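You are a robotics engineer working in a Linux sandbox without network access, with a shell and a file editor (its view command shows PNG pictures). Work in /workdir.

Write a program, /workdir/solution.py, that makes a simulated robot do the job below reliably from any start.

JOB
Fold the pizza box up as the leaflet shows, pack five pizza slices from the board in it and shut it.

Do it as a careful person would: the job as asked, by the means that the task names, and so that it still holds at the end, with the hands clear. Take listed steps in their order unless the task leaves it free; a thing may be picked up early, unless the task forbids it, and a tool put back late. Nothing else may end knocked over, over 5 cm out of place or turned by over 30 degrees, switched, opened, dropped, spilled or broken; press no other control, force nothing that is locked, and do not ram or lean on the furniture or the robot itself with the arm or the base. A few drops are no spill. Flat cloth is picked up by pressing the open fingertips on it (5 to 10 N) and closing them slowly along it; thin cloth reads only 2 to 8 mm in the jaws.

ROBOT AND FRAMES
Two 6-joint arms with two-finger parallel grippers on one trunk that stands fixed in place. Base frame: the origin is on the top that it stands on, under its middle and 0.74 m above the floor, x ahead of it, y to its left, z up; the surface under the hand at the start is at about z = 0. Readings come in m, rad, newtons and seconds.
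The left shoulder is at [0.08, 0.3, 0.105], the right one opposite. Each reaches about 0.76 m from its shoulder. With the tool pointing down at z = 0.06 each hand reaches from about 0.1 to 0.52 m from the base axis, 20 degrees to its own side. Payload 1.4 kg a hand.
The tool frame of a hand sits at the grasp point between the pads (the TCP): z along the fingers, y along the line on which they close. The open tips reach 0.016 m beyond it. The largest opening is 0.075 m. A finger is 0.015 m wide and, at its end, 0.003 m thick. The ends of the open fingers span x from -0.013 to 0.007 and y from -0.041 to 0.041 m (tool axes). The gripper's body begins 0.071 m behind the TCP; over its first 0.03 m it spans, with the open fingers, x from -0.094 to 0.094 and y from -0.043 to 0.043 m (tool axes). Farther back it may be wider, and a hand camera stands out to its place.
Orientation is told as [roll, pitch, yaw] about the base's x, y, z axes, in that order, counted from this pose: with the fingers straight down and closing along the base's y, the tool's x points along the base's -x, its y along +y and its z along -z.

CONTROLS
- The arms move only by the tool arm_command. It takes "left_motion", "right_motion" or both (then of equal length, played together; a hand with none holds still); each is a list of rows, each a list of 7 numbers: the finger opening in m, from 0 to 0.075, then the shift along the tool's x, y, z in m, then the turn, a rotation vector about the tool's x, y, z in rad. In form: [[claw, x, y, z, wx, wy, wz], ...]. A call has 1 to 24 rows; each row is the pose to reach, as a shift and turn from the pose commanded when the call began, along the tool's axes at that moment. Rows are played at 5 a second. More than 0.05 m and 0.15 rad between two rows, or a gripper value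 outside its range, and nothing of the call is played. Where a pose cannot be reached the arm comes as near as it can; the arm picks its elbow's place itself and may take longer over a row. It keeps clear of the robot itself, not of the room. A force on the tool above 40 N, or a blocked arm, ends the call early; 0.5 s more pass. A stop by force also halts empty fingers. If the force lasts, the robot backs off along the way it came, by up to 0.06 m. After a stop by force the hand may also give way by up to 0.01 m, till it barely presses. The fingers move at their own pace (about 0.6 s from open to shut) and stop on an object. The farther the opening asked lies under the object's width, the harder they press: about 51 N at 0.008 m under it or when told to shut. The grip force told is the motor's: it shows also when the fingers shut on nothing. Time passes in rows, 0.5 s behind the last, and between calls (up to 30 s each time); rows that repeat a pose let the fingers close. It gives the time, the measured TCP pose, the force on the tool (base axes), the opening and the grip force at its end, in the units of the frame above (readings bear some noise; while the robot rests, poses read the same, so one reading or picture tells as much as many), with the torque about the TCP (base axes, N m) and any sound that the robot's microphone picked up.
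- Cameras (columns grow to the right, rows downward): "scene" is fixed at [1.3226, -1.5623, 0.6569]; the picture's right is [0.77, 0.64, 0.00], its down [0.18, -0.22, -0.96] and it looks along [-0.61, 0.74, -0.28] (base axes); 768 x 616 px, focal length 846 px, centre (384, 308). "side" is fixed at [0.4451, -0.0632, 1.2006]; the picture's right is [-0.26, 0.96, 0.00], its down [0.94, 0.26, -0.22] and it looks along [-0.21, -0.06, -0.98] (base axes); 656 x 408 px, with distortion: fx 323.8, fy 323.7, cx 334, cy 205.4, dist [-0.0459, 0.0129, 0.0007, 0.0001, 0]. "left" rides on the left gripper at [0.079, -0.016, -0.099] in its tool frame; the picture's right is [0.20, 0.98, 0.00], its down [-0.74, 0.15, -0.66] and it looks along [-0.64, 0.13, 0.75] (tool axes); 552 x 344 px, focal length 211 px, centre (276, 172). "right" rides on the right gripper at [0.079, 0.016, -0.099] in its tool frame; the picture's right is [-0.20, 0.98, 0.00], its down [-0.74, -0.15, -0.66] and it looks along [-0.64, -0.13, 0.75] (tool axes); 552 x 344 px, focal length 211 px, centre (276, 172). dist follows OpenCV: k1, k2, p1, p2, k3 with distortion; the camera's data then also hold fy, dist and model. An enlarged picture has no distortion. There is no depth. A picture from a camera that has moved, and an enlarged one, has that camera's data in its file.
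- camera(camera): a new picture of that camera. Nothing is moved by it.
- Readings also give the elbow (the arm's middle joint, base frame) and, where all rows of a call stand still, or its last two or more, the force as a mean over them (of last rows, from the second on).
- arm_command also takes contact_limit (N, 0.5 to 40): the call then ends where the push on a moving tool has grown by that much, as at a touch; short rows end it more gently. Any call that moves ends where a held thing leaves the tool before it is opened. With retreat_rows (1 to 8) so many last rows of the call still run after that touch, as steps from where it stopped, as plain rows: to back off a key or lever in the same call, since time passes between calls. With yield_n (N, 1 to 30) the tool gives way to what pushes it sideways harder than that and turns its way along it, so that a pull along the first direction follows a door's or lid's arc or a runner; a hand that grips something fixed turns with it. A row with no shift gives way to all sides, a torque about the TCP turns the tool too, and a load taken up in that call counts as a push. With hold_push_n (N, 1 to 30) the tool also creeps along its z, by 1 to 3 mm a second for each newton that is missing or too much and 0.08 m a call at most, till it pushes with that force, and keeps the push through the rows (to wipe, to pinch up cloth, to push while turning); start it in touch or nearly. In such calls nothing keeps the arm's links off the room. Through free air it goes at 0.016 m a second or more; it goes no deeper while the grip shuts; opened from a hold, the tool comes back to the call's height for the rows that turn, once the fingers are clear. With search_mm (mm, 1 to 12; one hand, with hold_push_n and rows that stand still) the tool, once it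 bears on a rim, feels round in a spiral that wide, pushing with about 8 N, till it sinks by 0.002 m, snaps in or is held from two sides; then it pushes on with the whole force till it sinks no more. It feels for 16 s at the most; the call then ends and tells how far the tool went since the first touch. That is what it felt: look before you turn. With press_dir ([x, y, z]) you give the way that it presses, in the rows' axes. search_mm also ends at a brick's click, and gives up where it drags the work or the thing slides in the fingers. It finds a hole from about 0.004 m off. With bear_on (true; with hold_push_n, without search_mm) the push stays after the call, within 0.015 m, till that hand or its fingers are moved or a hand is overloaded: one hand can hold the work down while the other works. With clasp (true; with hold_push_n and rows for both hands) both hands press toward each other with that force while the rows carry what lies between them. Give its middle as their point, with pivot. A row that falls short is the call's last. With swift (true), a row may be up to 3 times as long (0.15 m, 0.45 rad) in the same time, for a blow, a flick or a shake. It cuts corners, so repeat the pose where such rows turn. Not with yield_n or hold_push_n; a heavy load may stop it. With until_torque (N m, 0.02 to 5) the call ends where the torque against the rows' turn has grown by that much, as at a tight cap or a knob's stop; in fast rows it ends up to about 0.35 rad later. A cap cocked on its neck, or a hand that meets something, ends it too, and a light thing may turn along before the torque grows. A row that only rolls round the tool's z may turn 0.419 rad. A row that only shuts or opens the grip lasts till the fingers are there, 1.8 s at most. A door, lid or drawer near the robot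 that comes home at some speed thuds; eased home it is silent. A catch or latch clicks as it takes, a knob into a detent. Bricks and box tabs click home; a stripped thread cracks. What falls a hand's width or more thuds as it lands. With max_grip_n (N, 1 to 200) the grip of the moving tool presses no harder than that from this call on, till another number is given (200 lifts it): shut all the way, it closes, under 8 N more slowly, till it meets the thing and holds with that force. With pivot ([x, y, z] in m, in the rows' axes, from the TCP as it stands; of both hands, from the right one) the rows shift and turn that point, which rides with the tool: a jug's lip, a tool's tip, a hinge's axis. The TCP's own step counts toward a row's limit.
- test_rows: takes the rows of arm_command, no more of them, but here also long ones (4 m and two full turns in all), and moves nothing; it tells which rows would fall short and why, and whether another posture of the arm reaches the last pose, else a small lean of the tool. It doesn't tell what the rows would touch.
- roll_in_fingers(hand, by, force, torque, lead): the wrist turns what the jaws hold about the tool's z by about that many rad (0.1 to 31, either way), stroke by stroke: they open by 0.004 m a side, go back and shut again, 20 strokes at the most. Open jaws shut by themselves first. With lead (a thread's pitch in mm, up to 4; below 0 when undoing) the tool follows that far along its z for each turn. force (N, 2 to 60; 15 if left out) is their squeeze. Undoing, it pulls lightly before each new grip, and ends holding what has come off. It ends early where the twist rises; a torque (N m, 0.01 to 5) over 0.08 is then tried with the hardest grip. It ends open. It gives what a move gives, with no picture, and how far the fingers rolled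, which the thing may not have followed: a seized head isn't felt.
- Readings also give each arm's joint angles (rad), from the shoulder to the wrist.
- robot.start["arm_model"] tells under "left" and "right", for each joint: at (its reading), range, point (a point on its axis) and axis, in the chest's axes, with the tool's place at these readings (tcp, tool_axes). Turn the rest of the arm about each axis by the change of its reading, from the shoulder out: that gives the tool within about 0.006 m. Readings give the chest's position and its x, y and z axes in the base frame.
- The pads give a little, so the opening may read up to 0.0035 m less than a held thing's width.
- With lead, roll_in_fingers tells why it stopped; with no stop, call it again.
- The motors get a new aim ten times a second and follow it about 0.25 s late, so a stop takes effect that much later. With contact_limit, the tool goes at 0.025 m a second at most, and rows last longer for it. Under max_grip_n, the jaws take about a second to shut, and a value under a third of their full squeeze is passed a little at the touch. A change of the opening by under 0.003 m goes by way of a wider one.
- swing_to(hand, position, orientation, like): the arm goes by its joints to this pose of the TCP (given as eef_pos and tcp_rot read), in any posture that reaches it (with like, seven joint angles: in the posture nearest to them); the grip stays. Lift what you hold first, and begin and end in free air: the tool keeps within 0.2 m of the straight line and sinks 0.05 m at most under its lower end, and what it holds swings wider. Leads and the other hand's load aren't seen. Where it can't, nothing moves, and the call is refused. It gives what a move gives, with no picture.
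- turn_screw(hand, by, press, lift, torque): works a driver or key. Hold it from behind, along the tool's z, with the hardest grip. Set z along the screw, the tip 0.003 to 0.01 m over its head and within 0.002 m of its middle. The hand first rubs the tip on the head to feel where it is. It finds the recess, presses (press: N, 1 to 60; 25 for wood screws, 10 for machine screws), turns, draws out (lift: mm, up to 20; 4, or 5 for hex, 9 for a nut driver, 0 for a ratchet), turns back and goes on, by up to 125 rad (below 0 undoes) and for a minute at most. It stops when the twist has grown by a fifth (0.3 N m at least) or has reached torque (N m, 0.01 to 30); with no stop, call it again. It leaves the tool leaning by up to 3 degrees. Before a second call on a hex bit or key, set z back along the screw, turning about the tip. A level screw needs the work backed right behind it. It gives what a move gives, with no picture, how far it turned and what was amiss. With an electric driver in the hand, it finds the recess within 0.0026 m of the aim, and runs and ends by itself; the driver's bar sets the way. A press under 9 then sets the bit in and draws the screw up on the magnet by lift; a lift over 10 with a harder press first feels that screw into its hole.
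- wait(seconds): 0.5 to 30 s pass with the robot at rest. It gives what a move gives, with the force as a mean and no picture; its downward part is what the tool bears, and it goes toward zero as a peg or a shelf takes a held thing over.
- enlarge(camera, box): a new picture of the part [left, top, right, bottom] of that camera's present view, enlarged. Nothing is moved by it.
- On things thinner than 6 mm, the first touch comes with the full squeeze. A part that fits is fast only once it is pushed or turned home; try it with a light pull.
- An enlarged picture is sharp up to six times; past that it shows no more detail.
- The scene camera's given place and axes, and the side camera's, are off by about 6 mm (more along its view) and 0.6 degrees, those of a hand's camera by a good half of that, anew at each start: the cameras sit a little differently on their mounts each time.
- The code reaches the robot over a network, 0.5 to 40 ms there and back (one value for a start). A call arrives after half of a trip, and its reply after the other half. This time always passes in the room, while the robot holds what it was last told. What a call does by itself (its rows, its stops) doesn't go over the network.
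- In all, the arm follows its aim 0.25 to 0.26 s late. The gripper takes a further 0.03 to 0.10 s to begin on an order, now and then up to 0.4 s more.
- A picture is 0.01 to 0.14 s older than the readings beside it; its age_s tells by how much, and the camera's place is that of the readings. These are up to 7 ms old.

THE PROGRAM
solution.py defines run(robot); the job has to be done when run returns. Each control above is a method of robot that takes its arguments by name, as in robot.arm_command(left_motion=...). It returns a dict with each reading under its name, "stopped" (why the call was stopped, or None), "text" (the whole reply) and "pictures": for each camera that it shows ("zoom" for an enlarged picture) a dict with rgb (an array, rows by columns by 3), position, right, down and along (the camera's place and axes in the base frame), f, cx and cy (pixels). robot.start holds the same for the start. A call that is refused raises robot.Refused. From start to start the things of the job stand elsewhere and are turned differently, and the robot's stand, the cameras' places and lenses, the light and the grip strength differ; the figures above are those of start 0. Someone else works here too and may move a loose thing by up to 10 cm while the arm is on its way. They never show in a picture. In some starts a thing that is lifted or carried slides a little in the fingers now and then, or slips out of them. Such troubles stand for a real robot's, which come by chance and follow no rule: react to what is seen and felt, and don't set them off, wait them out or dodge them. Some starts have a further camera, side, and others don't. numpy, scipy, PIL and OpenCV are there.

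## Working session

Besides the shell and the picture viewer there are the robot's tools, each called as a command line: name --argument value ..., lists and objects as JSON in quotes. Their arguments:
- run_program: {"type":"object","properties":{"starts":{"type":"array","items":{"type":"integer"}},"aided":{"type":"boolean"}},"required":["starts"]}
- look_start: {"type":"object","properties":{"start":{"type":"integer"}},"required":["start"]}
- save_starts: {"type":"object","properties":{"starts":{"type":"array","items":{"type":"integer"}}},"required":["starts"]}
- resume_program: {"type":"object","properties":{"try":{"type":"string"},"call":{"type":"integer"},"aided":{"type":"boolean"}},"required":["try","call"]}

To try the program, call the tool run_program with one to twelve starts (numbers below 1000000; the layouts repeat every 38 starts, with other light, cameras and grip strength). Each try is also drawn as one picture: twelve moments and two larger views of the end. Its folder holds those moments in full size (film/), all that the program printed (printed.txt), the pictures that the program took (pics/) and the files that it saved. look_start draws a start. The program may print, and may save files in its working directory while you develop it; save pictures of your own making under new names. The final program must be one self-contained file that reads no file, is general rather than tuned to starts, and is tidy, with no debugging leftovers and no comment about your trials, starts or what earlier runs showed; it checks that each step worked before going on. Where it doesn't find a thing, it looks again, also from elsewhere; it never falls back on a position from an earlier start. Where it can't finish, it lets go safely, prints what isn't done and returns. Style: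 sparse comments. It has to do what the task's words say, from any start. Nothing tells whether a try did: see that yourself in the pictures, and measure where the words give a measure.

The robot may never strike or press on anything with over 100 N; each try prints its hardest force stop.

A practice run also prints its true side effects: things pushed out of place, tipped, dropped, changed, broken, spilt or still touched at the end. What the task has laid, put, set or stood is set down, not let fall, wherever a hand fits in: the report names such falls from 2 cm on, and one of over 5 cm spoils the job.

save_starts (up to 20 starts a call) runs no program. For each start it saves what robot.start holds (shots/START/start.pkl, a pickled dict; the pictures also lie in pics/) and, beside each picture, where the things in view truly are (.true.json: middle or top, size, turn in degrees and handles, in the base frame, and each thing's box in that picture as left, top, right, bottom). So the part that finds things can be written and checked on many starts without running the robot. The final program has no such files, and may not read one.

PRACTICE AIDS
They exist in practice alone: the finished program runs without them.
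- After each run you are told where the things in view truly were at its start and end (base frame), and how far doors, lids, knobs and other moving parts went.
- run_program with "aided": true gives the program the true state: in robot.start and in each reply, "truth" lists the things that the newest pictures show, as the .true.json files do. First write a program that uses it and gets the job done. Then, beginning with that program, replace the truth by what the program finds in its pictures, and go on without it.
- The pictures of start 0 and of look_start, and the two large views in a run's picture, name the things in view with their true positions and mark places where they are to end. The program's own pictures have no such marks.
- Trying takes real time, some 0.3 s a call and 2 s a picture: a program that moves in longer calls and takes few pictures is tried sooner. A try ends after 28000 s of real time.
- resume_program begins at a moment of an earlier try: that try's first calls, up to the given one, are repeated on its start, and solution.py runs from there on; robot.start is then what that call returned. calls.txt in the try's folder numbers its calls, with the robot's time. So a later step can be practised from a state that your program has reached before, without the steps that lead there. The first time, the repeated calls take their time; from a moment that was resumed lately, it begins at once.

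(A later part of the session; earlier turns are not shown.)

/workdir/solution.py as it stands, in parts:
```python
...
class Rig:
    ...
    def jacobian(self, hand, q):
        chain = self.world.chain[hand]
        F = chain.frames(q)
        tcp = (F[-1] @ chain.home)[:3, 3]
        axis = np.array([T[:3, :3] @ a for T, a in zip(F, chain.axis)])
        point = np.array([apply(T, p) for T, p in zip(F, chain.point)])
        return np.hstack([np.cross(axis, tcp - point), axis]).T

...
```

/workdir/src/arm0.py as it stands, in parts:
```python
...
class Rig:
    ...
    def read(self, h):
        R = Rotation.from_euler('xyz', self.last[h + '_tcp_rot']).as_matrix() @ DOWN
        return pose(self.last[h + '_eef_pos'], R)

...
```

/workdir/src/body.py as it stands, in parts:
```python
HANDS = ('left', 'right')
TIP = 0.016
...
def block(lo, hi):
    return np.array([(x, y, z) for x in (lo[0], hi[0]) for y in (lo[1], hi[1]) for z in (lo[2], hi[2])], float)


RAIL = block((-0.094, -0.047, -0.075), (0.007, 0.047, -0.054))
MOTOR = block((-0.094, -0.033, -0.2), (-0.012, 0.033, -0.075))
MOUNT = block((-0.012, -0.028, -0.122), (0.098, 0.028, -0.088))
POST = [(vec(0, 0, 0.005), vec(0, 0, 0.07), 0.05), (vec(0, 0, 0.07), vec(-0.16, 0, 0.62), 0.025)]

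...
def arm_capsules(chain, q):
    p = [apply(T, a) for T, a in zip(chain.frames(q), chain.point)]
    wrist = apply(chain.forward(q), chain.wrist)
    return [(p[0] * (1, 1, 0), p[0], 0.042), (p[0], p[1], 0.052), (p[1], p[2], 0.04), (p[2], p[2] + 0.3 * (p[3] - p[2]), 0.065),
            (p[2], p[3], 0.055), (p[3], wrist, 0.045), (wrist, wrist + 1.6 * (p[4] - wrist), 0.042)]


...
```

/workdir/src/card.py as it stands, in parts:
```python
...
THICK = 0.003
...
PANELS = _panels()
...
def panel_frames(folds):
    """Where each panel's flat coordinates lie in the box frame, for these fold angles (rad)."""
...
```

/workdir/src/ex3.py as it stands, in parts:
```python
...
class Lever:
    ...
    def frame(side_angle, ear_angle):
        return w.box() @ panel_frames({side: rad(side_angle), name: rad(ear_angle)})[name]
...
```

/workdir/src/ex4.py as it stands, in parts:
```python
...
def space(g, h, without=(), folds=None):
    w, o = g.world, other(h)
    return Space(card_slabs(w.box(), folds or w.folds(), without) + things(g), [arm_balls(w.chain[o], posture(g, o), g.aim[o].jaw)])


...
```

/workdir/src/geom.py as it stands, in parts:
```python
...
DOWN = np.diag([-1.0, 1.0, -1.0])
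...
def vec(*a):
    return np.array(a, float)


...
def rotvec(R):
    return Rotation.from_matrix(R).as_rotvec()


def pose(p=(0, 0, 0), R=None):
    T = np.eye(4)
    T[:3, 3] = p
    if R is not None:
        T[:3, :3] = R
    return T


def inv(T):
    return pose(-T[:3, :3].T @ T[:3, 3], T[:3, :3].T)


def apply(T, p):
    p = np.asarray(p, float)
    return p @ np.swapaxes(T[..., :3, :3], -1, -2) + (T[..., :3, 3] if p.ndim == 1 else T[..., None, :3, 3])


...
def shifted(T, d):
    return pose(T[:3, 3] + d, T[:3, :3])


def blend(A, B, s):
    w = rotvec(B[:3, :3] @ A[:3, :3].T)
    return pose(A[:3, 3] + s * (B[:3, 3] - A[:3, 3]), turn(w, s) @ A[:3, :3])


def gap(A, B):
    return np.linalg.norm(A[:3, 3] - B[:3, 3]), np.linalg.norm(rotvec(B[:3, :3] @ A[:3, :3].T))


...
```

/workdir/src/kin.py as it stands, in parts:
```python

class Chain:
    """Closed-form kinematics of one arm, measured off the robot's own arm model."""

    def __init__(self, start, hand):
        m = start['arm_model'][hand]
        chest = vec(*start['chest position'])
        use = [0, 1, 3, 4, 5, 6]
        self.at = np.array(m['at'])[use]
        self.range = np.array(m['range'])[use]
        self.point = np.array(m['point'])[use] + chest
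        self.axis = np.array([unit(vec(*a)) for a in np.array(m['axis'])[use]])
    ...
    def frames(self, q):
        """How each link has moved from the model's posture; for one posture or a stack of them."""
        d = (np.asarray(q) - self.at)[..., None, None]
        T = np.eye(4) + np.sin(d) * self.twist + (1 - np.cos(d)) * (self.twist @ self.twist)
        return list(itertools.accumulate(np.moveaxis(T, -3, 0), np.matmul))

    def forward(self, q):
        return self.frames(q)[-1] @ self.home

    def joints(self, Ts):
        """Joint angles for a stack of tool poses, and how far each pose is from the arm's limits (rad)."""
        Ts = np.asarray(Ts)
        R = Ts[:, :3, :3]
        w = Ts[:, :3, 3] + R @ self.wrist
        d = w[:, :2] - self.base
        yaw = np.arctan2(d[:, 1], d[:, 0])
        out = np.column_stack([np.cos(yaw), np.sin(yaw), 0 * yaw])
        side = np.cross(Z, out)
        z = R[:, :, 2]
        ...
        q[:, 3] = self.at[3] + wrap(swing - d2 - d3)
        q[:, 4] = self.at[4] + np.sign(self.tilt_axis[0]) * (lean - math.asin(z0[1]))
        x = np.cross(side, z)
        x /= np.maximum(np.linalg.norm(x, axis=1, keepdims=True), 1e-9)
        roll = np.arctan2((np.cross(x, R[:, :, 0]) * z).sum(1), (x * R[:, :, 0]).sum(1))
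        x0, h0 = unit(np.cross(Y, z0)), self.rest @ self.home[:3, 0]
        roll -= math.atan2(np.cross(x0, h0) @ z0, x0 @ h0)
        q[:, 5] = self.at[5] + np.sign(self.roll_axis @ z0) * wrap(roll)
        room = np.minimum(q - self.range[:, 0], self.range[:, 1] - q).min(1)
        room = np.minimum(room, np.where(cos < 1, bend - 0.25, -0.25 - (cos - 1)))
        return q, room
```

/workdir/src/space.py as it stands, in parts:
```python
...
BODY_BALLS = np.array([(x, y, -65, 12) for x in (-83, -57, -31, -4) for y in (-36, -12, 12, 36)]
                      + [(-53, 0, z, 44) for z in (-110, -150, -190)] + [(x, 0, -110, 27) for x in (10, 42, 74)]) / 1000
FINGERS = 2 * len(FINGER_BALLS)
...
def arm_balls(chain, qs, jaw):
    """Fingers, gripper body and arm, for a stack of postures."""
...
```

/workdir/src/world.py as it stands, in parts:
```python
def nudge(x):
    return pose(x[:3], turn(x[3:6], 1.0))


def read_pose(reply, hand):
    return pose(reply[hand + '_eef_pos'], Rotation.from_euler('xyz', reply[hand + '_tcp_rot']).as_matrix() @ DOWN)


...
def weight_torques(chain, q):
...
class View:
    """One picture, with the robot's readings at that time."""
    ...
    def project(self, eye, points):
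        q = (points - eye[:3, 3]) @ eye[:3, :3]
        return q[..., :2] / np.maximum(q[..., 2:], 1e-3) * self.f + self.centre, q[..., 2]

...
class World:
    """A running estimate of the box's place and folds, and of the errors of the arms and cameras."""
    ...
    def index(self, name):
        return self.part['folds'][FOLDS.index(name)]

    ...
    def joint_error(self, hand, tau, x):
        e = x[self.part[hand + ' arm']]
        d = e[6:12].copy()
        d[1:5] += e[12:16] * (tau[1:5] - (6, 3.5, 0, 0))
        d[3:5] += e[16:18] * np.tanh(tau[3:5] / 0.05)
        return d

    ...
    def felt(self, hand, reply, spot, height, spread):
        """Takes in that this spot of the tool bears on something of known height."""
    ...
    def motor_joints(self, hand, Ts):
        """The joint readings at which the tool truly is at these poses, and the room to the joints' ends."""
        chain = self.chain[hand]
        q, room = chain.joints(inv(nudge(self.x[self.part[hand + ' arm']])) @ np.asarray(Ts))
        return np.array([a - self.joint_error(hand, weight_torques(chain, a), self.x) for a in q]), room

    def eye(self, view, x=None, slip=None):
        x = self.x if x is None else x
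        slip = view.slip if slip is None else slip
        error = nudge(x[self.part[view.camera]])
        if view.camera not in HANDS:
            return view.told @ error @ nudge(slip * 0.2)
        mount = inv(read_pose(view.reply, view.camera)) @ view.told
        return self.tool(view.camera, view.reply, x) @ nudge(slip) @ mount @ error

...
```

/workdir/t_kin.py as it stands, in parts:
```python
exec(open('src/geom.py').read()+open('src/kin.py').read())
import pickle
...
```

run_program --starts '[1]' --aided true

```text
start 1: the program ran to its end; ended at 2 s after 89 calls; force stops 0; side effects: none; picture: runs/029_start1/film.png
truly, at the start (base frame, m): pizza box middle [0.298, -0.133, 0.002], turned 91.0 degrees; pizza slice middle [0.358, 0.288, 0.022], turned 102.0 degrees; pizza box inside top [0.297, -0.133, 0.003], turned 91.0 degrees; pizza slice middle [0.39, 0.138, 0.022], turned 103.0 degrees; pizza slice middle [0.227, 0.217, 0.022], turned 104.0 degrees; pizza slice middle [0.241, 0.136, 0.022], turned 97.0 degrees; pizza slice middle [0.377, 0.214, 0.022], turned 99.0 degrees; pizza box left front ear middle [0.405, -0.283, 0.002], turned to -0.0 degrees (shut 90.0, open 0.0); pizza box left side middle [0.3, -0.284, 0.002], turned to 0.0 degrees (shut 90.0, open 0.0); board middle [0.303, 0.199, 0.006], turned 101.0 degrees; pizza box front wall middle [0.402, -0.132, 0.002], turned to -0.0 degrees (shut 90.0, open 0.0); pizza box wall top middle [0.43, -0.132, 0.002], turned to -0.0 degrees (shut 90.0, open 0.0); pizza box inner wall middle [0.457, -0.132, 0.002], turned to -0.0 degrees (shut 90.0, open 0.0); pizza box left back ear middle [0.197, -0.285, 0.002], turned to 0.0 degrees (shut 90.0, open 0.0); pizza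 box back wall middle [0.195, -0.134, 0.002], turned to -0.0 degrees (shut 90.0, open 0.0); pizza box right front ear middle [0.402, 0.019, 0.002], turned to -0.0 degrees (shut 90.0, open 0.0)
truly, at the end (base frame, m): pizza box middle [0.298, -0.133, 0.002], turned 91.0 degrees; pizza slice middle [0.358, 0.288, 0.022], turned 102.0 degrees; pizza box inside top [0.297, -0.133, 0.003], turned 91.0 degrees; pizza slice middle [0.39, 0.138, 0.022], turned 103.0 degrees; pizza slice middle [0.227, 0.217, 0.022], turned 104.0 degrees; pizza slice middle [0.241, 0.136, 0.022], turned 97.0 degrees; pizza slice middle [0.377, 0.214, 0.022], turned 99.0 degrees; pizza box left front ear middle [0.405, -0.283, 0.002], turned to -0.0 degrees (shut 90.0, open 0.0); pizza box left side middle [0.3, -0.284, 0.002], turned to 0.0 degrees (shut 90.0, open 0.0); board middle [0.303, 0.199, 0.006], turned 101.0 degrees; pizza box front wall middle [0.402, -0.132, 0.002], turned to -0.0 degrees (shut 90.0, open 0.0); pizza box wall top middle [0.43, -0.132, 0.002], turned to -0.0 degrees (shut 90.0, open 0.0); pizza box inner wall middle [0.457, -0.132, 0.002], turned to -0.0 degrees (shut 90.0, open 0.0); pizza box left back ear middle [0.197, -0.285, 0.002], turned to 0.0 degrees (shut 90.0, open 0.0); pizza box back wall middle [0.195, -0.134, 0.002], turned to -0.0 degrees (shut 90.0, open 0.0); pizza box right front ear middle [0.402, 0.019, 0.002], turned to -0.0 degrees (shut 90.0, open 0.0)
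truly, parts that move: pizza box left front ear turns from 90 (shut) to 0 (open) degrees: -0 at the start, -0 to -0 on the way, -0 at the end; pizza box left side turns from 90 (shut) to 0 (open) degrees: 0 at the start, 0 to 0 on the way, 0 at the end; pizza box front wall turns from 90 (shut) to 0 (open) degrees: -0 at the start, -0 to -0 on the way, -0 at the end; pizza box wall top turns from 90 (shut) to 0 (open) degrees: -0 at the start, -0 to -0 on the way, -0 at the end; pizza box inner wall turns from 90 (shut) to 0 (open) degrees: -0 at the start, -0 to -0 on the way, -0 at the end; pizza box left back ear turns from 90 (shut) to 0 (open) degrees: 0 at the start, 0 to 0 on the way, 0 at the end; pizza box back wall turns from 90 (shut) to 0 (open) degrees: -0 at the start, -0 to -0 on the way, -0 at the end; pizza box right front ear turns from 90 (shut) to 0 (open) degrees: -0 at the start, -0 to -0 on the way, -0 at the end
```

```bash
cd /workdir; cat runs/029_start1/log.txt | cut -c1-900; python3 - <<'E'
import pickle
out,start=pickle.load(open('runs/029_start1/map.pkl','rb'))
for i in (5,7,12,17,40,76,80): print(i,out[i][1][:700],'\n')
E
```

```text
right hand would fall short: row 15, 16, 17, 18, 19, 20, 21, 22, 23 (row 15: the arm would meet the robot's body; short by 0.012 m and 0.0 rad; no clear posture reaches the last pose from here)
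['stopped', 'text', 'right hand would fall short', 'truth', 'pictures']
every row is in reach
every row is in reach
time 49.28289341926575
5 right hand would fall short: row 13, 14, 15, 16, 17, 18, 19, 20, 21, 22, 23 (row 13: the arm would meet the robot's body; short by 0.003 m and 0.0 rad; no clear posture reaches the last pose from here) 

7 right hand would fall short: row 9, 10, 11, 12, 13, 14, 15, 16, 17, 18, 19, 20, 21, 22, 23 (row 9: the arm would meet the robot's body; short by 0.011 m and 0.0 rad; no clear posture reaches the last pose from here) 

12 right hand would fall short: row 1, 18, 19, 20, 21, 22, 23 (row 1: joint 4 at its end (1 is at the shoulder); short by 0.034 m and 0.175 rad; no clear posture reaches the last pose from here) 

17 right hand would fall short: row 15, 16, 17, 18, 19, 20, 21, 22, 23 (row 15: the arm would meet the robot's body; short by 0.004 m and 0.0 rad; no clear posture reaches the last pose from here) 

40 right hand would fall short: row 17, 18, 19, 20, 21, 22, 23 (row 17: the arm would meet the robot's body; short by 0.014 m and 0.0 rad; no clear posture reaches the last pose from here) 

76 right hand would fall short: row 1, 2, 3, 4, 5, 6, 7, 8, 9, 10, 11, 12, 13, 14, 15, 16, 17, 18, 19, 20, 21, 22, 23 (row 1: the arm would meet the robot's body; short by 0.1 m and 0.349 rad; no clear posture reaches the last pose from here; it does with the tool turned by [-0.209, 0.157, 0.0] rad about the base axes) 

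80 right hand would fall short: row 2, 3, 4, 5, 6, 7, 8, 9, 10, 11, 12, 13, 14, 15, 16, 17, 18, 19, 20, 21, 22, 23 (row 2: the arm would meet the robot's body; short by 0.095 m and 0.855 rad; no clear posture reaches the last pose from here) 
```

```bash
cd /workdir; cat > t_map.py <<'E'
import pickle,re
exec(open('src/geom.py').read()+open('src/kin.py').read()+open('src/card.py').read()+open('src/body.py').read()+open('src/space.py').read())
np.set_printoptions(suppress=True,precision=3,linewidth=200)
out,start=pickle.load(open('runs/029_start1/map.pkl','rb'))
ch=Chain(start,'right'); print(ch.point,ch.range)
def segd(p,a,b):
    t=np.clip(((p-a)@(b-a))/((b-a)@(b-a)),0,1); return np.linalg.norm(p-a-t[:,None]*(b-a),axis=1)
k=0
for z in (0.01,0.06,0.12):
  for lean,side in ((0,0),(25,0),(-30,0),(0,40),(0,-40)):
    for roll in (-105,-55,0,55,105):
        Ts,t=out[k];k+=1
        m=re.search(r'short: row ([\d, ]+)',t)
        bad=[int(a)-1 for a in m.group(1).replace(' ','').split(',')] if m else []
        q,room=ch.joints(Ts)
        cand=[i for i in bad if i>0 and i-1 not in bad]
        if not cand: print(z,lean,side,roll,'none',bad[:3],room[:3]); continue
        i=cand[0]
        s=''
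        for j in (i-1,i):
            b=arm_balls(ch,q[j],0.075); caps=arm_capsules(ch,q[j])
            n=FINGERS+len(BODY_BALLS)
            bb=np.vstack([b[:n],b[-4:]])
            s+=' | '+' '.join(f"{(segd(bb[:,:3],a,c)-bb[:,3]-r).min()*1e3:4.0f}" for a,c,r in caps[:3])+f' room {room[j]:.2f}'
        print(z,lean,side,roll,f'r={0.3-0.0125*i:.3f}',s,'body' if 'body' in t else t[-120:-60])
for Ts,t in out[k:]:
    m=re.search(r'short: row ([\d, ]+)',t); print(Ts[1,:2,3],m.group(1) if m else None)
E
python3 t_map.py
```

```text
[[ 0.06  -0.3    0.064]
 [ 0.08  -0.3    0.105]
 [ 0.191 -0.299  0.344]
 [ 0.442 -0.298  0.372]
 [ 0.482 -0.298  0.298]
 [ 0.442 -0.298  0.263]] [[-2.583  3.019]
 [-1.536  2.059]
 [ 0.035  3.054]
 [-1.536  1.536]
 [ 0.035  3.107]
 [-2.059  2.059]]
0.01 0 0 -105 r=0.125  |   30    6   18 room 0.45 |   19   -5    7 room 0.43 body
0.01 0 0 -55 r=0.100  |   28    4   16 room 0.48 |   17   -6    6 room 0.45 body
0.01 0 0 0 r=0.150  |   45   -4    6 room 0.61 |   36  -15   -5 room 0.60 body
0.01 0 0 55 r=0.112  |   40   15   27 room 0.51 |   28    4   16 room 0.48 body
0.01 0 0 105 r=0.125  |   30    6   18 room 0.45 |   19   -5    7 room 0.43 body
0.01 25 0 -105 r=0.150  |   32   -6    6 room 0.22 |   20  -16   -4 room 0.21 body
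0.01 25 0 -55 r=0.125  |   18  -17   -5 room 0.28 |   10  -25  -13 room 0.27 body
0.01 25 0 0 r=0.200  |   28   -6    6 room 0.46 |   16  -18   -6 room 0.43 body
0.01 25 0 55 r=0.137  |   25   -9    3 room 0.29 |   18  -17   -5 room 0.28 body
0.01 25 0 105 r=0.150  |   32   -6    6 room 0.22 |   20  -16   -4 room 0.21 body
0.01 -30 0 -105 r=0.075  |   11   -8    4 room 0.23 |   -2  -19   -7 room 0.23 body
0.01 -30 0 -55 r=0.062  |    7    1   13 room 0.32 |   -4   -9    3 room 0.32 t 4 at its end (1 is at the shoulder); short by 0.019 m and 
0.01 -30 0 0 r=0.087  |   62   15    2 room 0.34 |   51    5   -8 room 0.35 t 4 at its end (1 is at the shoulder); short by 0.034 m and 
0.01 -30 0 55 r=0.062  |    7    1   13 room 0.32 |   -4   -9    3 room 0.32 t 4 at its end (1 is at the shoulder); short by 0.027 m and 
0.01 -30 0 105 r=0.075  |   11   -9    3 room 0.23 |   -2  -20   -7 room 0.23 body
0.01 0 40 -105 r=0.112  |   30   13   26 room 0.43 |   18    3   16 room 0.42 body
0.01 0 40 -55 r=0.100  |   35   -7  -13 room 0.43 |   23  -16  -23 room 0.42 body
0.01 0 40 0 r=0.125  |   42    5   17 room 0.42 |   36   -1   10 room 0.41 body
0.01 0 40 55 r=0.112  |   36   10   22 room 0.32 |   23   -1   11 room 0.30 body
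0.01 0 40 105 none [0, 1, 2] [-0.138 -0.153 -0.17 ]
0.01 0 -40 -105 none [0, 1, 2] [-0.139 -0.154 -0.17 ]
0.01 0 -40 -55 r=0.100  |   24   -1   11 room 0.30 |   11  -12    0 room 0.27 body
0.01 0 -40 0 r=0.062  |   23  -11    1 room 0.34 |   13  -12   -0 room 0.31 body
0.01 0 -40 55 r=0.137  |   70   24   18 room 0.46 |   59   13    8 room 0.45 body
0.01 0 -40 105 r=0.112  |   30   13   26 room 0.43 |   18    2   16 room 0.42 body
0.06 0 0 -105 r=0.112  |   34   -8    4 room 0.23 |   23  -20   -8 room 0.19 body
0.06 0 0 -55 r=0.100  |   35   -1   11 room 0.28 |   23  -12   -0 room 0.25 body
0.06 0 0 0 r=0.125  |   69   13    1 room 0.35 |   63    8   -7 room 0.33 body
0.06 0 0 55 r=0.100  |   35   -1   11 room 0.28 |   23  -12   -0 room 0.25 body
0.06 0 0 105 r=0.112  |   34   -9    3 room 0.23 |   23  -21   -9 room 0.19 body
0.06 25 0 -105 r=0.162  |   49   15   27 room 0.43 |   37    3   15 room 0.42 body
0.06 25 0 -55 r=0.137  |   48   10   22 room 0.49 |   37   -2   10 room 0.47 body
0.06 25 0 0 r=0.200  |   52    3   15 room 0.64 |   43   -8    4 room 0.61 body
0.06 25 0 55 r=0.137  |   48   10   22 room 0.49 |   37   -2   10 room 0.47 body
0.06 25 0 105 r=0.162  |   49   15   27 room 0.43 |   37    3   15 room 0.42 body
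0.06 -30 0 -105 r=0.087  |   27   -5    7 room 0.01 |   15  -17   -5 room 0.00 t 4 at its end (1 is at the shoulder); short by 0.039 m and 
0.06 -30 0 -55 r=0.087  |   33    5   17 room 0.09 |   21   -6    6 room 0.09 nt 4 at its end (1 is at the shoulder); short by 0.044 m and
0.06 -30 0 0 r=0.075  |   51   32   -3 room 0.13 |   40   22  -11 room 0.13 t 4 at its end (1 is at the shoulder); short by 0.046 m and 
0.06 -30 0 55 r=0.087  |   32    5   17 room 0.09 |   21   -6    6 room 0.09 nt 4 at its end (1 is at the shoulder); short by 0.044 m and
0.06 -30 0 105 r=0.087  |   27   -5    7 room 0.01 |   15  -17   -5 room 0.00 t 4 at its end (1 is at the shoulder); short by 0.037 m and 
0.06 0 40 -105 r=0.100  |   24   -7    4 room 0.17 |   12  -19   -7 room 0.15 body
0.06 0 40 -55 r=0.087  |   23    6  -17 room 0.18 |   12   -3  -26 room 0.16 body
0.06 0 40 0 r=0.112  |   64   14   13 room 0.18 |   60   10    9 room 0.16 body
0.06 0 40 55 r=0.100  |   34   -3    9 room 0.06 |   22  -14   -2 room 0.03 body
0.06 0 40 105 none [0, 1, 2] [-0.138 -0.153 -0.17 ]
0.06 0 -40 -105 none [0, 1, 2] [-0.139 -0.154 -0.17 ]
0.06 0 -40 -55 r=0.100  |   34   -2   10 room 0.06 |   22  -14   -2 room 0.03 body
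0.06 0 -40 0 r=0.062  |   35    6    6 room 0.09 |   24   -4    6 room 0.06 body
0.06 0 -40 55 r=0.112  |   47   25    2 room 0.21 |   35   15   -8 room 0.20 body
0.06 0 -40 105 r=0.112  |   36    4   15 room 0.18 |   24   -7    4 room 0.17 body
0.12 0 0 -105 r=0.112  |   61   14   26 room 0.00 |   51    3   15 room -0.03 int 4 at its end (1 is at the shoulder); short by 0.013 m an
0.12 0 0 -55 r=0.087  |   47   -2   10 room 0.02 |   38  -12   -0 room -0.01 body
0.12 0 0 0 r=0.062  |   57   13   -4 room -0.00 |   48    4   -8 room -0.04 int 4 at its end (1 is at the shoulder); short by 0.014 m an
0.12 0 0 55 r=0.087  |   47   -2   10 room 0.02 |   38  -13   -1 room -0.01 body
0.12 0 0 105 r=0.112  |   61   14   26 room 0.00 |   51    3   15 room -0.03 int 4 at its end (1 is at the shoulder); short by 0.013 m an
0.12 25 0 -105 r=0.112  |   46   -5    7 room 0.11 |   38  -12   -0 room 0.03 body
0.12 25 0 -55 r=0.100  |   48   -0   12 room 0.18 |   39   -9    3 room 0.12 body
0.12 25 0 0 r=0.100  |   70   23   -8 room 0.23 |   71   27  -11 room 0.18 body
0.12 25 0 55 r=0.100  |   48   -0   12 room 0.17 |   39   -9    3 room 0.12 body
0.12 25 0 105 r=0.112  |   46   -5    7 room 0.11 |   38  -12   -0 room 0.03 body
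0.12 -30 0 -105 none [0, 1, 2] [-0.416 -0.382 -0.353]
0.12 -30 0 -55 none [0, 1, 2] [-0.446 -0.398 -0.358]
0.12 -30 0 0 none [0, 1, 2] [-0.475 -0.415 -0.368]
0.12 -30 0 55 none [0, 1, 2] [-0.446 -0.398 -0.358]
0.12 -30 0 105 none [0, 1, 2] [-0.416 -0.382 -0.353]
0.12 0 40 -105 r=0.175  |  107   65   72 room -0.00 |   97   54   61 room -0.02 t 4 at its end (1 is at the shoulder); short by 0.033 m and 
0.12 0 40 -55 r=0.150  |   93   57   36 room -0.00 |   81   45   28 room -0.02 int 4 at its end (1 is at the shoulder); short by 0.014 m an
0.12 0 40 0 r=0.175  |  138   85   46 room 0.00 |  131   78   40 room -0.01 int 4 at its end (1 is at the shoulder); short by 0.007 m an
0.12 0 40 55 r=0.225  |  172  132  121 room -0.01 |  160  120  112 room -0.01 int 4 at its end (1 is at the shoulder); short by 0.007 m an
0.12 0 40 105 none [0, 1, 2] [-0.138 -0.153 -0.17 ]
0.12 0 -40 -105 none [0, 1, 2] [-0.139 -0.154 -0.17 ]
0.12 0 -40 -55 r=0.225  |  172  132  121 room -0.01 |  160  120  112 room -0.01 int 4 at its end (1 is at the shoulder); short by 0.007 m an
0.12 0 -40 0 r=0.175  |  138   85   46 room 0.00 |  131   78   40 room -0.01 int 4 at its end (1 is at the shoulder); short by 0.007 m an
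0.12 0 -40 55 r=0.150  |   93   57   36 room -0.00 |   81   45   28 room -0.02 int 4 at its end (1 is at the shoulder); short by 0.014 m an
0.12 0 -40 105 r=0.175  |  107   65   72 room -0.00 |   97   54   61 room -0.02 t 4 at its end (1 is at the shoulder); short by 0.031 m and 
[ 0.    -0.207] 1, 2, 3, 4, 5, 6, 7, 8, 9, 10, 11, 12, 13, 14, 15, 16, 17, 18, 19, 20, 21, 22, 23 
[ 0.    -0.207] 1, 2, 3, 4, 5, 6, 7, 8, 9, 10, 11, 12, 13, 14, 15, 16, 17, 18, 19, 20, 21, 22, 23 
[ 0.    -0.207] 1, 2, 3, 4, 5, 6, 7, 8, 9, 10, 11, 12, 13, 14, 15, 16, 17, 18, 19, 20, 21, 22, 23 
[ 0.06  -0.207] 2, 3, 4, 5, 6, 7, 8, 9, 10, 13, 14, 15, 16, 17, 18, 19, 20, 21, 22, 23 
[ 0.06  -0.207] 1, 2, 3, 4, 5, 6, 7, 8, 9, 10, 11, 12, 13, 14, 15, 16, 17, 18, 19, 20, 21, 22, 23 
[ 0.06  -0.207] 2, 3, 4, 5, 6, 7, 8, 9, 10, 11, 12, 13, 14, 15, 16, 17, 18, 19, 20, 21, 22, 23 
[ 0.12  -0.207] 2 
[ 0.12  -0.207] 2, 3, 4, 5, 6, 7, 8, 9, 10 
[ 0.12  -0.207] 2, 3, 4, 5, 6, 7, 8, 9, 10, 15, 16, 17, 18, 19, 20, 21, 22, 23 
[ 0.18  -0.207] None
[ 0.18  -0.207] 2 
[ 0.18  -0.207] None
[ 0.36 -0.3 ] None
[ 0.36 -0.3 ] None
```

```bash
cd /workdir; cat > t_map2.py <<'E'
exec(open('t_map.py').read().split('k=0')[0])
print(ch.wrist, ch.shoulder, ch.links)
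BOX=[((-0.094,-0.047,-0.075),(0.007,0.047,-0.054)),((-0.094,-0.033,-0.2),(-0.012,0.033,-0.075)),((-0.012,-0.028,-0.122),(0.098,0.028,-0.088)),((-0.05,-0.045,-0.054),(0.007,0.045,0.016))]
k=0
rows=[]
for z in (0.01,0.06,0.12):
  for lean,side in ((0,0),(25,0),(-30,0),(0,40),(0,-40)):
    for roll in (-105,-55,0,55,105):
        Ts,t=out[k];k+=1
        m=re.search(r'short: row ([\d, ]+)',t)
        bad=[int(a)-1 for a in m.group(1).replace(' ','').split(',')] if m else []
        q,room=ch.joints(Ts)
        cand=[i for i in bad if i>0 and i-1 not in bad]
        if not cand: continue
        i=cand[0]
        if room[i]<0.02: continue
        s=''
        for j in (i-1,i):
            caps=arm_capsules(ch,q[j]); a,c,_=caps[2]
            P=apply(inv(Ts[j]),np.array([a+(c-a)*t for t in (0,0.25,0.5)]))
            d=[min(np.linalg.norm(np.maximum(np.maximum(np.array(lo)-p,p-hi),0)) for lo,hi in BOX) for p in P]
            s+=' | '+' '.join(f'{x*1e3:4.0f}' for x in d)
        print(z,lean,side,roll,s)
E
python3 t_map2.py
```

```text
[[ 0.06  -0.3    0.064]
 [ 0.08  -0.3    0.105]
 [ 0.191 -0.299  0.344]
 [ 0.442 -0.298  0.372]
 [ 0.482 -0.298  0.298]
 [ 0.442 -0.298  0.263]] [[-2.583  3.019]
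 [-1.536  2.059]
 [ 0.035  3.054]
 [-1.536  1.536]
 [ 0.035  3.107]
 [-2.059  2.059]]
[-0.044  0.    -0.166] (0.1049+0.020000227498981733j) [ 0.239+0.111j  0.028+0.251j -0.074+0.j   ]
0.01 0 0 -105  |   66  112  145 |   54  104  139
0.01 0 0 -55  |   52   72  117 |   42   64  109
0.01 0 0 0  |   45   60  110 |   33   51  105
0.01 0 0 55  |   62   80  124 |   52   72  117
0.01 0 0 105  |   66  112  145 |   54  104  139
0.01 25 0 -105  |   53   84  124 |   42   76  117
0.01 25 0 -55  |   32   69  123 |   24   58  109
0.01 25 0 0  |   47  102  166 |   35   95  160
0.01 25 0 55  |   41   80  128 |   32   69  123
0.01 25 0 105  |   53   84  124 |   42   76  117
0.01 -30 0 -105  |   57   93  143 |   46   86  138
0.01 -30 0 -55  |   57   79  110 |   46   72  106
0.01 -30 0 0  |   65   41   69 |   56   33   66
0.01 -30 0 55  |   57   79  110 |   46   72  106
0.01 -30 0 105  |   57   93  143 |   46   86  138
0.01 0 40 -105  |   75   98  116 |   65   88  108
0.01 0 40 -55  |   33   26   74 |   26   20   71
0.01 0 40 0  |   41   67  115 |   36   65  115
0.01 0 40 55  |   73  110  150 |   62  102  144
0.01 0 -40 -55  |   62  102  144 |   51   94  138
0.01 0 -40 0  |   31   67  118 |   31   67  119
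0.01 0 -40 55  |   61   49   84 |   51   40   81
0.01 0 -40 105  |   76   98  116 |   65   88  108
0.06 0 0 -105  |   56   92  143 |   44   82  135
0.06 0 0 -55  |   54   72   96 |   42   64   88
0.06 0 0 0  |   62   41   71 |   60   32   64
0.06 0 0 55  |   54   72   96 |   42   64   88
0.06 0 0 105  |   56   92  143 |   44   82  135
0.06 25 0 -105  |   72  112  141 |   60  104  136
0.06 25 0 -55  |   58   69  109 |   48   60   96
0.06 25 0 0  |   57   79  133 |   46   70  126
0.06 25 0 55  |   59   70  109 |   48   60   96
0.06 25 0 105  |   72  112  141 |   60  104  136
0.06 -30 0 -55  |   54   85  103 |   44   77   98
0.06 -30 0 0  |   74   43   46 |   63   37   41
0.06 -30 0 55  |   54   85  103 |   44   77   98
0.06 0 40 -105  |   57   72  100 |   46   64   90
0.06 0 40 -55  |   59   14   38 |   50   10   34
0.06 0 40 0  |   63   40   81 |   62   39   82
0.06 0 40 55  |   55   82  127 |   43   74  120
0.06 0 -40 -55  |   55   82  127 |   43   74  120
0.06 0 -40 0  |   54   41   86 |   42   42   88
0.06 0 -40 55  |   80   32   47 |   69   22   43
0.06 0 -40 105  |   68   81  109 |   57   72  100
0.12 25 0 -105  |   55   80  116 |   46   66   99
0.12 25 0 -55  |   53   62   64 |   43   55   49
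0.12 25 0 0  |   79   29   51 |   72   29   46
0.12 25 0 55  |   53   62   64 |   43   55   49
0.12 25 0 105  |   55   80  116 |   46   66   99
```

```bash
cd /workdir; mkdir -p old; cp -r src old/src3; cd src; mkdir -p ../old/x; mv e[0-9]*.py ex*.py arm0.py ../old/x/; python3 - <<'E'
s=open('kin.py').read()
s=s.replace('''

class Chain:''','''

# The gripper as boxes in the tool's axes: fingers, rail, motor and camera.
GRIPPER = np.array([((-50, -45, -54), (7, 45, 16)), ((-94, -47, -75), (7, 47, -54)), ((-94, -33, -200), (-12, 33, -75)),
                    ((-12, -28, -122), (98, 28, -88))]) / 1000


class Chain:''',1)
s=s.replace('''    def joints(self, Ts):
        """Joint angles for a stack of tool poses, and how far each pose is from the arm's limits (rad)."""''','''    def joints(self, Ts, error=0.0):
        """Joint readings for a stack of tool poses, and how far each pose is from the arm's limits (rad)."""''')
s=s.replace('''        room = np.minimum(q - self.range[:, 0], self.range[:, 1] - q).min(1)
        room = np.minimum(room, np.where(cos < 1, bend - 0.25, -0.25 - (cos - 1)))
        return q, room
''','''        q -= error
        room = np.minimum(q - self.range[:, 0], self.range[:, 1] - q).min(1)
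        room = np.minimum(room, np.where(cos < 1, bend - 0.25, -0.25 - (cos - 1)))
        close = np.nonzero((np.hypot(*d.T) < 0.27) & (room > 0))[0]
        for share, radius in ((0, 0.062), (0.25, 0.041), (0.5, 0.041)):
            spot = self.shoulder + share * a * np.exp(1j * d2[close, None])
            spot = np.r_[self.base, 0] + spot.imag * out[close] + spot.real * Z - Ts[close, :3, 3]
            spot = np.einsum('nji,nj->ni', R[close], spot)[:, None]
            apart = np.linalg.norm(np.maximum(np.maximum(GRIPPER[:, 0] - spot, spot - GRIPPER[:, 1]), 0), axis=2).min(1)
            room[close] = np.minimum(room[close], 10 * (apart - radius))
        return q, room
''')
open('kin.py','w').write(s)
s=open('body.py').read()
s=s.replace('''RAIL = block((-0.094, -0.047, -0.075), (0.007, 0.047, -0.054))
MOTOR = block((-0.094, -0.033, -0.2), (-0.012, 0.033, -0.075))
MOUNT = block((-0.012, -0.028, -0.122), (0.098, 0.028, -0.088))
''','''RAIL, MOTOR, MOUNT = (block(*corners) for corners in GRIPPER[1:])
''')
open('body.py','w').write(s)
s=open('world.py').read()
s=s.replace('''    def eye(self, view''','''    def reach(self, hand, Ts):
        """The posture at each of these true poses, and the room that the arm has there."""
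        error = self.joint_error(hand, vec(0, 6, 3.5, 0, 0, 0), self.x)
        q, room = self.chain[hand].joints(Ts, error)
        return q + error, room

    def eye(self, view''',1)
open('world.py','w').write(s)
E
python3 - <<'E'
import json,glob,pickle,numpy as np
for n in range(20):
    T={}
    sl={}
    for f in glob.glob(f'/workdir/shots/{n}/pics/*.true.json'):
        for t in json.load(open(f))['things']:
            if t['name']=='pizza slice': sl[tuple(t['centre'])]=t
            T[t['name']]=t
    b=T['pizza box']; bd=T['board']
    s=''
    for c,t in sl.items():
        d=np.array(c[:2])-(0.06,0.3); r=np.hypot(*d); a=(t['yaw']+90-np.degrees(np.arctan2(d[1],d[0]))+90)%180-90
        s+=f' {r:.2f}/{a:+3.0f}'
    print(n,b['centre'][:2],round(b['yaw']-90),'board',bd['centre'][:2],bd['yaw'],s)
E
```

```text
0 [0.256, -0.2] -3 board [0.312, 0.122] -93.0  0.39/+34 0.21/+27 0.35/+15 0.25/+40 0.31/+53
1 [0.298, -0.133] 1 board [0.303, 0.199] 101.0  0.30/+14 0.37/+39 0.19/+40 0.24/+49 0.33/+24
2 [0.431, -0.309] 13 board [0.377, 0.116] 142.0  0.46/+76 0.38/+69 0.41/+89 0.31/+68 0.33/-83
3 [0.221, 0.09] 43 board [0.512, 0.303] 58.0  0.36/-36 0.55/-34 0.52/-30 0.48/-18 0.42/-39
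4 [0.302, -0.263] 29 board [0.24, 0.115] 3.0  0.24/-56 0.17/-49 0.32/-34 0.28/-17 0.36/-42
5 [0.252, 0.087] -13 board [0.494, 0.363] -143.0  0.34/-65 0.45/-48 0.52/-61 0.41/-73 0.48/-71
6 [0.224, 0.055] -39 board [0.465, 0.311] 59.0  0.51/-35 0.47/-30 0.32/-36 0.37/-40 0.44/-17
7 [0.348, -0.143] -8 board [0.317, 0.243] -138.0  0.27/-56 0.21/-50 0.35/-39 0.16/-27 0.31/-20
8 [0.255, -0.305] 8 board [0.289, 0.047] 107.0  0.38/+53 0.29/+78 0.44/+63 0.32/+48 0.37/+75Traceback (most recent call last):
  File "<stdin>", line 9, in <module>
KeyError: 'board'
```

```bash
cd /workdir; cat > src/space.py <<'E'


# The gripper as balls (x, y, z, radius in tool axes): one closed finger, and the body.
FINGER_BALLS = np.array([(x, y, z, r) for xs, y, z, r in [
    ((1,), 1.5, 12, 4), ((2, -12), 3, 2, 5), ((2, -11, -24), 4, -10, 5.5), ((0, -18, -37), 7, -24, 8), ((-3, -28, -55), 10, -38, 11),
    ((-5, -42, -80), 12, -50, 12)] for x in xs]) / 1000
BODY_BALLS = np.array([(x, y, -65, 12) for x in (-83, -57, -31, -4) for y in (-36, -12, 12, 36)]
                      + [(-53, 0, z, 44) for z in (-110, -150, -190)] + [(x, 0, -110, 27) for x in (10, 42, 74)]) / 1000
FINGERS = 2 * len(FINGER_BALLS)
HAND_BALLS = np.vstack([FINGER_BALLS, FINGER_BALLS * (1, -1, 1, 1), BODY_BALLS])
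SPREAD = np.outer(np.sign(HAND_BALLS[:, 1]) * (np.arange(len(HAND_BALLS)) < FINGERS), (0, 0.5, 0, 0))


def carried(Ts, balls):
    centres = apply(Ts, balls[..., :3])
    return np.concatenate([centres, np.broadcast_to(balls[..., 3:], centres.shape[:-1] + (1,))], -1)


def string_of_balls(capsules, counts):
    return np.concatenate([np.concatenate([a + (b - a) * s, np.full(a.shape[:-1] + (1,), r)], -1)[..., None, :]
                           for (a, b, r), n in zip(capsules, counts) for s in np.linspace(0, 1, n)], -2)


def hand_balls(Ts, jaw):
    return carried(Ts, HAND_BALLS + np.asarray(jaw)[..., None, None] * SPREAD)


def arm_balls(chain, qs, jaw):
    """Fingers, gripper body and arm, for a stack of postures."""
    return np.concatenate([hand_balls(chain.forward(qs), jaw), string_of_balls(arm_capsules(chain, qs)[2:], (6, 2, 5, 2, 2))], -2)


class Space:
    """Things to keep clear of: slabs (frame, low corner, high corner) and balls."""

    def __init__(self, slabs=(), balls=None):
        self.slabs = list(slabs)
        balls = np.zeros((0, 4)) if balls is None else balls.reshape(-1, 4)
        self.trees = [(r, spatial.cKDTree(balls[balls[:, 3] == r, :3])) for r in np.unique(balls[:, 3])]

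    def clearance(self, balls):
        """The free distance around each ball."""
        centre = balls[..., :3]
        free = np.ones(centre.shape[:-1])
        for T, low, high in self.slabs:
            p = (centre - T[:3, 3]) @ T[:3, :3]
            free = np.minimum(free, np.linalg.norm(np.maximum(np.maximum(low - p, p - high), 0), axis=-1))
        for r, tree in self.trees:
            free = np.minimum(free, tree.query(centre, distance_upper_bound=r + 0.12)[0] - r)
        return free - balls[..., 3]


TABLE_SLAB = (np.eye(4), vec(-2, -2, -1), vec(2, 2, 0))
POST_BALLS = string_of_balls(POST, (2, 16))


def card_slabs(box, folds, without=()):
    return [(box @ T, vec(*PANELS[name]['outline'].min(0), 0), vec(*PANELS[name]['outline'].max(0), THICK))
            for name, T in panel_frames(folds).items() if name not in without]


def lying(folds):
    return [name for name, T in panel_frames(folds).items() if apply(T, np.insert(PANELS[name]['outline'], 2, 0, 1))[:, 2].max() < 0.008]


def joint_path(postures, step=0.07):
    out = [postures[0][None]]
    for a, b in zip(postures, postures[1:]):
        out.append(np.linspace(a, b, 1 + max(1, math.ceil(np.abs(b - a).max() / step)))[1:])
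    return np.vstack(out)


def free_path(chain, space, qa, qb, jaw, load=None):
    """Postures that lead from qa to qb through free air, or None."""
    low, high = chain.range[:, 0] + 0.1, chain.range[:, 1] - 0.1

    def free(qs):
        balls, Ts = arm_balls(chain, qs, jaw), chain.forward(qs)
        if load is not None:
            balls = np.concatenate([balls, carried(Ts, load)], -2)
        return np.column_stack([space.clearance(balls), chain.joints(Ts)[1] / 6])

    def raised(q, by):
        up = chain.joints([shifted(chain.forward(q), by * Z)])[0][0]
        return np.clip(np.r_[up[:5], q[5]], low, high)

    def routes():
        rng = np.random.default_rng(1)
        yield []
        for top in (0.08, 0.11, 0.15, 0.2, 0.26):
            yield [raised(q, max(0.0, top - chain.forward(q)[2, 3])) for q in (qa, qb)]
        for k in range(200):
            middle = np.clip((qa + qb) / 2 + rng.normal(size=6) * (0.2 + k / 200), low, high)
            yield [raised(qa, rng.uniform(0, 0.12)), raised(middle, rng.uniform(0, 0.2)), raised(qb, rng.uniform(0, 0.12))]

    ends = free(np.array([qa, qb])) - 0.003
    for route in routes():
        qs = joint_path([qa, *route, qb])
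        gone = np.r_[0, np.cumsum(np.abs(np.diff(qs, axis=0)).max(1))][:, None]
        need = np.minimum(0.015, np.minimum(ends[0] + 0.015 * gone, ends[1] + 0.015 * (gone[-1] - gone)))
        if (free(qs) >= need).all():
            return [qa, *route, qb]
E
cat > src/rig.py <<'E'


STIFFNESS = vec(200, 220, 220, 12, 11, 10)
OPEN = 0.075


class Snag(Exception):
    """A move that did not go as planned."""


def other(hand):
    return HANDS[1 - HANDS.index(hand)]


def tip_pose(point, R, side=0.0):
    """The tool pose that puts the fingertips' middle (or the spot `side` along the tool's y) at the point."""
    return pose(point - R @ vec(0, side, TIP), R)


class Step:
    """One aim of a hand: true tool pose, opening asked, a force to exert at a point, and the opening expected."""

    def __init__(self, T, jaw, force=(0, 0, 0), at=None, span=None):
        self.T, self.jaw, self.span = T, jaw, jaw if span is None else span
        at = apply(T, (0, 0, TIP)) if at is None else at
        self.wrench = np.r_[force, np.cross(at - T[:3, 3], force)]

    def placed(self, frame):
        out = Step(frame @ self.T, self.jaw, span=self.span)
        out.wrench = (self.wrench.reshape(2, 3) @ frame[:3, :3].T).ravel()
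        return out


class Rig:
    """Moves the hands in true coordinates, allowing for the arms' errors and softness."""

    def __init__(self, robot):
        self.robot, self.now = robot, robot.start
        self.lenses = {name: View(name, picture, None) for name, picture in robot.start['pictures'].items()}
        self.world = World(robot.start)
        self.command, self.aim, self.synced = {}, {}, {}
        for hand in HANDS:
            self.rebase(hand, min(OPEN, self.now[hand + '_width']))

    def call(self, name, **args):
        reply = getattr(self.robot, name)(**args)
        if 'left_eef_pos' in reply:
            self.now = reply
        return reply

    def tool(self, hand):
        return self.world.tool(hand, self.now)

    def width(self, hand):
        return self.now[hand + '_width']

    def posture(self, hand, T=None):
        return self.world.chain[hand].joints([self.aim[hand].T if T is None else T])[0][0]

    def balls(self, hand):
        return arm_balls(self.world.chain[hand], self.posture(hand), self.width(hand))

    def rebase(self, hand, jaw):
        self.command[hand], self.aim[hand], self.synced[hand] = read_pose(self.now, hand), Step(self.tool(hand), jaw), False

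    def motor_poses(self, hand, steps):
        chain = self.world.chain[hand]
        out = []
        for step, q in zip(steps, self.world.motor_joints(hand, [s.T for s in steps])):
            if step.wrench.any():
                q = q + chain.jacobian(q).T @ step.wrench / STIFFNESS
            out.append(chain.forward(np.clip(q, chain.range[:, 0] + 0.03, chain.range[:, 1] - 0.03)))
        return out

    def between(self, hand, steps, pace, twist):
        """Fills in rows between the steps, so that none is longer than pace (m) and twist (rad)."""
        out, a = [], self.aim[hand]
        for b in steps:
            jaw = a.jaw if abs(b.jaw - a.jaw) < 0.0032 and b.jaw > 0 else b.jaw
            d, angle = gap(a.T, b.T)
            n = max(1, math.ceil(max(d / pace, angle / twist, np.abs(b.wrench - a.wrench)[:3].max() / 5) - 0.01))
            for s in np.arange(1, n + 1) / n:
                out.append(Step(blend(a.T, b.T, s), jaw))
                out[-1].wrench = a.wrench + s * (b.wrench - a.wrench)
            a = out[-1]
        return out

    def move(self, hand, *steps, pace=0.03, twist=0.145, rest=0, **options):
        rows = self.between(hand, steps, pace, twist)
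        rows += rows[-1:] * rest
        aims, last = [], self.command[hand]
        for row, T in zip(rows, self.motor_poses(hand, rows)):
            d, angle = gap(last, T)
            n = max(1, math.ceil(max(d / 0.049, angle / 0.149)))
            aims += [(blend(last, T, k / n), row) for k in range(1, n + 1)]
            last = T
        for k in range(0, len(aims), 24):
            part = aims[k:k + 24]
            shifts = [inv(self.command[hand]) @ T for T, _ in part]
            motion = [[float(np.clip(row.jaw, 0, OPEN)), *D[:3, 3].tolist(), *rotvec(D[:3, :3]).tolist()]
                      for D, (_, row) in zip(shifts, part)]
            reply = self.call('arm_command', **{hand + '_motion': motion}, **options)
            self.command[hand], self.aim[hand] = part[-1]
            if reply['stopped'] or any('out of reach' in key for key in reply):
                for h in HANDS if reply['stopped'] else [hand]:
                    self.rebase(h, self.aim[h].jaw)
                raise Snag(reply['stopped'] or 'out of reach')

    def swing(self, hand, T):
        M = self.motor_poses(hand, [Step(T, 0)])[0]
        like = np.insert(self.posture(hand, M), 2, 0).tolist()
        orientation = Rotation.from_matrix(M[:3, :3] @ DOWN).as_euler('xyz').tolist()
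        try:
            reply = self.call('swing_to', hand=hand, position=M[:3, 3].tolist(), orientation=orientation, like=like)
        except self.robot.Refused as refusal:
            raise Snag(str(refusal))
        if reply['stopped']:
            self.rebase(hand, self.aim[hand].jaw)
            raise Snag(reply['stopped'])
        self.command[hand], self.aim[hand], self.synced[hand] = M, Step(T, self.aim[hand].jaw), True

    def feel(self, hand, step, spot, height):
        """Touches down with this spot of the tool on something of known height. Gives the error that remains."""
        self.move(hand, Step(shifted(step.T, 0.006 * Z), step.jaw), rest=1)
        free = self.now[hand + '_force'][2]
        for dz in np.arange(0, -0.022, -0.003):
            self.move(hand, Step(shifted(step.T, dz * Z), step.jaw, -7 * Z), pace=0.004, rest=1)
            push = self.now[hand + '_force'][2] - free
            if push > 3.5:
                break
        else:
            raise Snag('nothing under the finger')
        height -= 0.00015 * push
        self.world.felt(hand, self.now, spot, height, 0.0007)
        self.aim[hand] = Step(self.tool(hand), step.jaw, -7 * Z)
        return apply(self.tool(hand), spot)[2] - height

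    def view(self, camera, around=None, half=0.3):
        if around is None:
            return View(camera, self.call('camera', camera=camera)['pictures'][camera], self.now)
        whole = self.lenses[camera]
        centre, depth = whole.project(self.world.eye(whole), np.asarray(around, float))
        size = np.minimum(whole.size, whole.size / whole.size[0] * 2 * half * whole.f / depth)
        corner = np.clip(centre - size / 2, 0, whole.size - size)
        box = [int(a) for a in (*corner, *(corner + size))]
        return View(camera, self.call('enlarge', camera=camera, box=box)['pictures']['zoom'], self.now)
E
python3 - <<'E'
s=open('/workdir/src/kin.py').read()
s=s.replace('''    def joints(self''','''    def jacobian(self, q):
        F = self.frames(q)
        axis = np.array([T[:3, :3] @ a for T, a in zip(F, self.axis)])
        point = np.array([apply(T, p) for T, p in zip(F, self.point)])
        return np.hstack([np.cross(axis, (F[-1] @ self.home)[:3, 3] - point), axis]).T

    def joints(self''',1)
open('/workdir/src/kin.py','w').write(s)
s=open('/workdir/src/world.py').read()
s=s.replace('''is at these poses, and the room to the joints' ends."""
        chain = self.chain[hand]
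        q, room = chain.joints(inv(nudge(self.x[self.part[hand + ' arm']])) @ np.asarray(Ts))
        return np.array([a - self.joint_error(hand, weight_torques(chain, a), self.x) for a in q]), room''','''is at these poses."""
        chain = self.chain[hand]
        q = chain.joints(inv(nudge(self.x[self.part[hand + ' arm']])) @ np.asarray(Ts))[0]
        return np.array([a - self.joint_error(hand, weight_torques(chain, a), self.x) for a in q])''')
open('/workdir/src/world.py','w').write(s)
E
grep -n "motor_joints" src/*.py; grep -h "call 0\|^ *[0-9]* " runs/011_start1/calls.txt | head -3; cat old/x/e10.py | head -30
```

```text
src/rig.py:69:        for step, q in zip(steps, self.world.motor_joints(hand, [s.T for s in steps])):
src/world.py:131:    def motor_joints(self, hand, Ts):
1 1.8 s swing_to
2 2.9 s swing_to
3 3.8 s arm_command


def run(robot):
    g = restore(robot, '011_start1/ck_cal.pkl')
    w = g.world
    h = 'right'
    B = w.box()
    g.swing(h, tip_pose(apply(B, (0, -0.15, 0.07)), axes(-Z, B[:3, 1])))
    for k in range(4):
        refit(g, [h])
        B = w.box(); U, V = B[:3, 0], B[:3, 1]
        pry(g, h, apply(B, (0, -0.1265, 0)), -V, 0.0492, 0.014, -1, 45)
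        if TRUTH['folds']['side-'] > 12:
            break
    refit(g, [h])
    B = w.box(); U, V = B[:3, 0], B[:3, 1]
    p = apply(B, (0, 0.05, THICK + 0.002))
    R = outward(g, 'left', p, 20, 0)
    g.swing('left', tip_pose(p + 0.08 * Z, R))
    g.move('left', Step(tip_pose(p + 0.008 * Z, R), 0.075), rest=2)
    g.move('left', Step(tip_pose(p, R), 0.075, -22 * Z - 4 * V), pace=0.004, rest=1); show(g, 'left', 'hold')
    H, out = apply(B, (0, -0.1265, 0.0015)), -V
    def geo(phi):
        phi = rad(phi)
        return math.cos(phi) * out + math.sin(phi) * Z, math.sin(phi) * out - math.cos(phi) * Z
    def at(phi, off=0.0, deep=0.014):
        d, n = geo(phi)
        R = turn(np.cross(Z, out), rad(np.interp(phi, [40, 90], [35, 0]))) @ axes(-Z, -out)
        if phi < 90:
            tip = H + 0.0492 * d + 0.0015 * n + min(np.interp(phi, [30, 90], [0.014, 0.021]), (0.0492 * d[2] - 0.003) / 0.8) * R[:, 2] + (0.005 + off) * out
```

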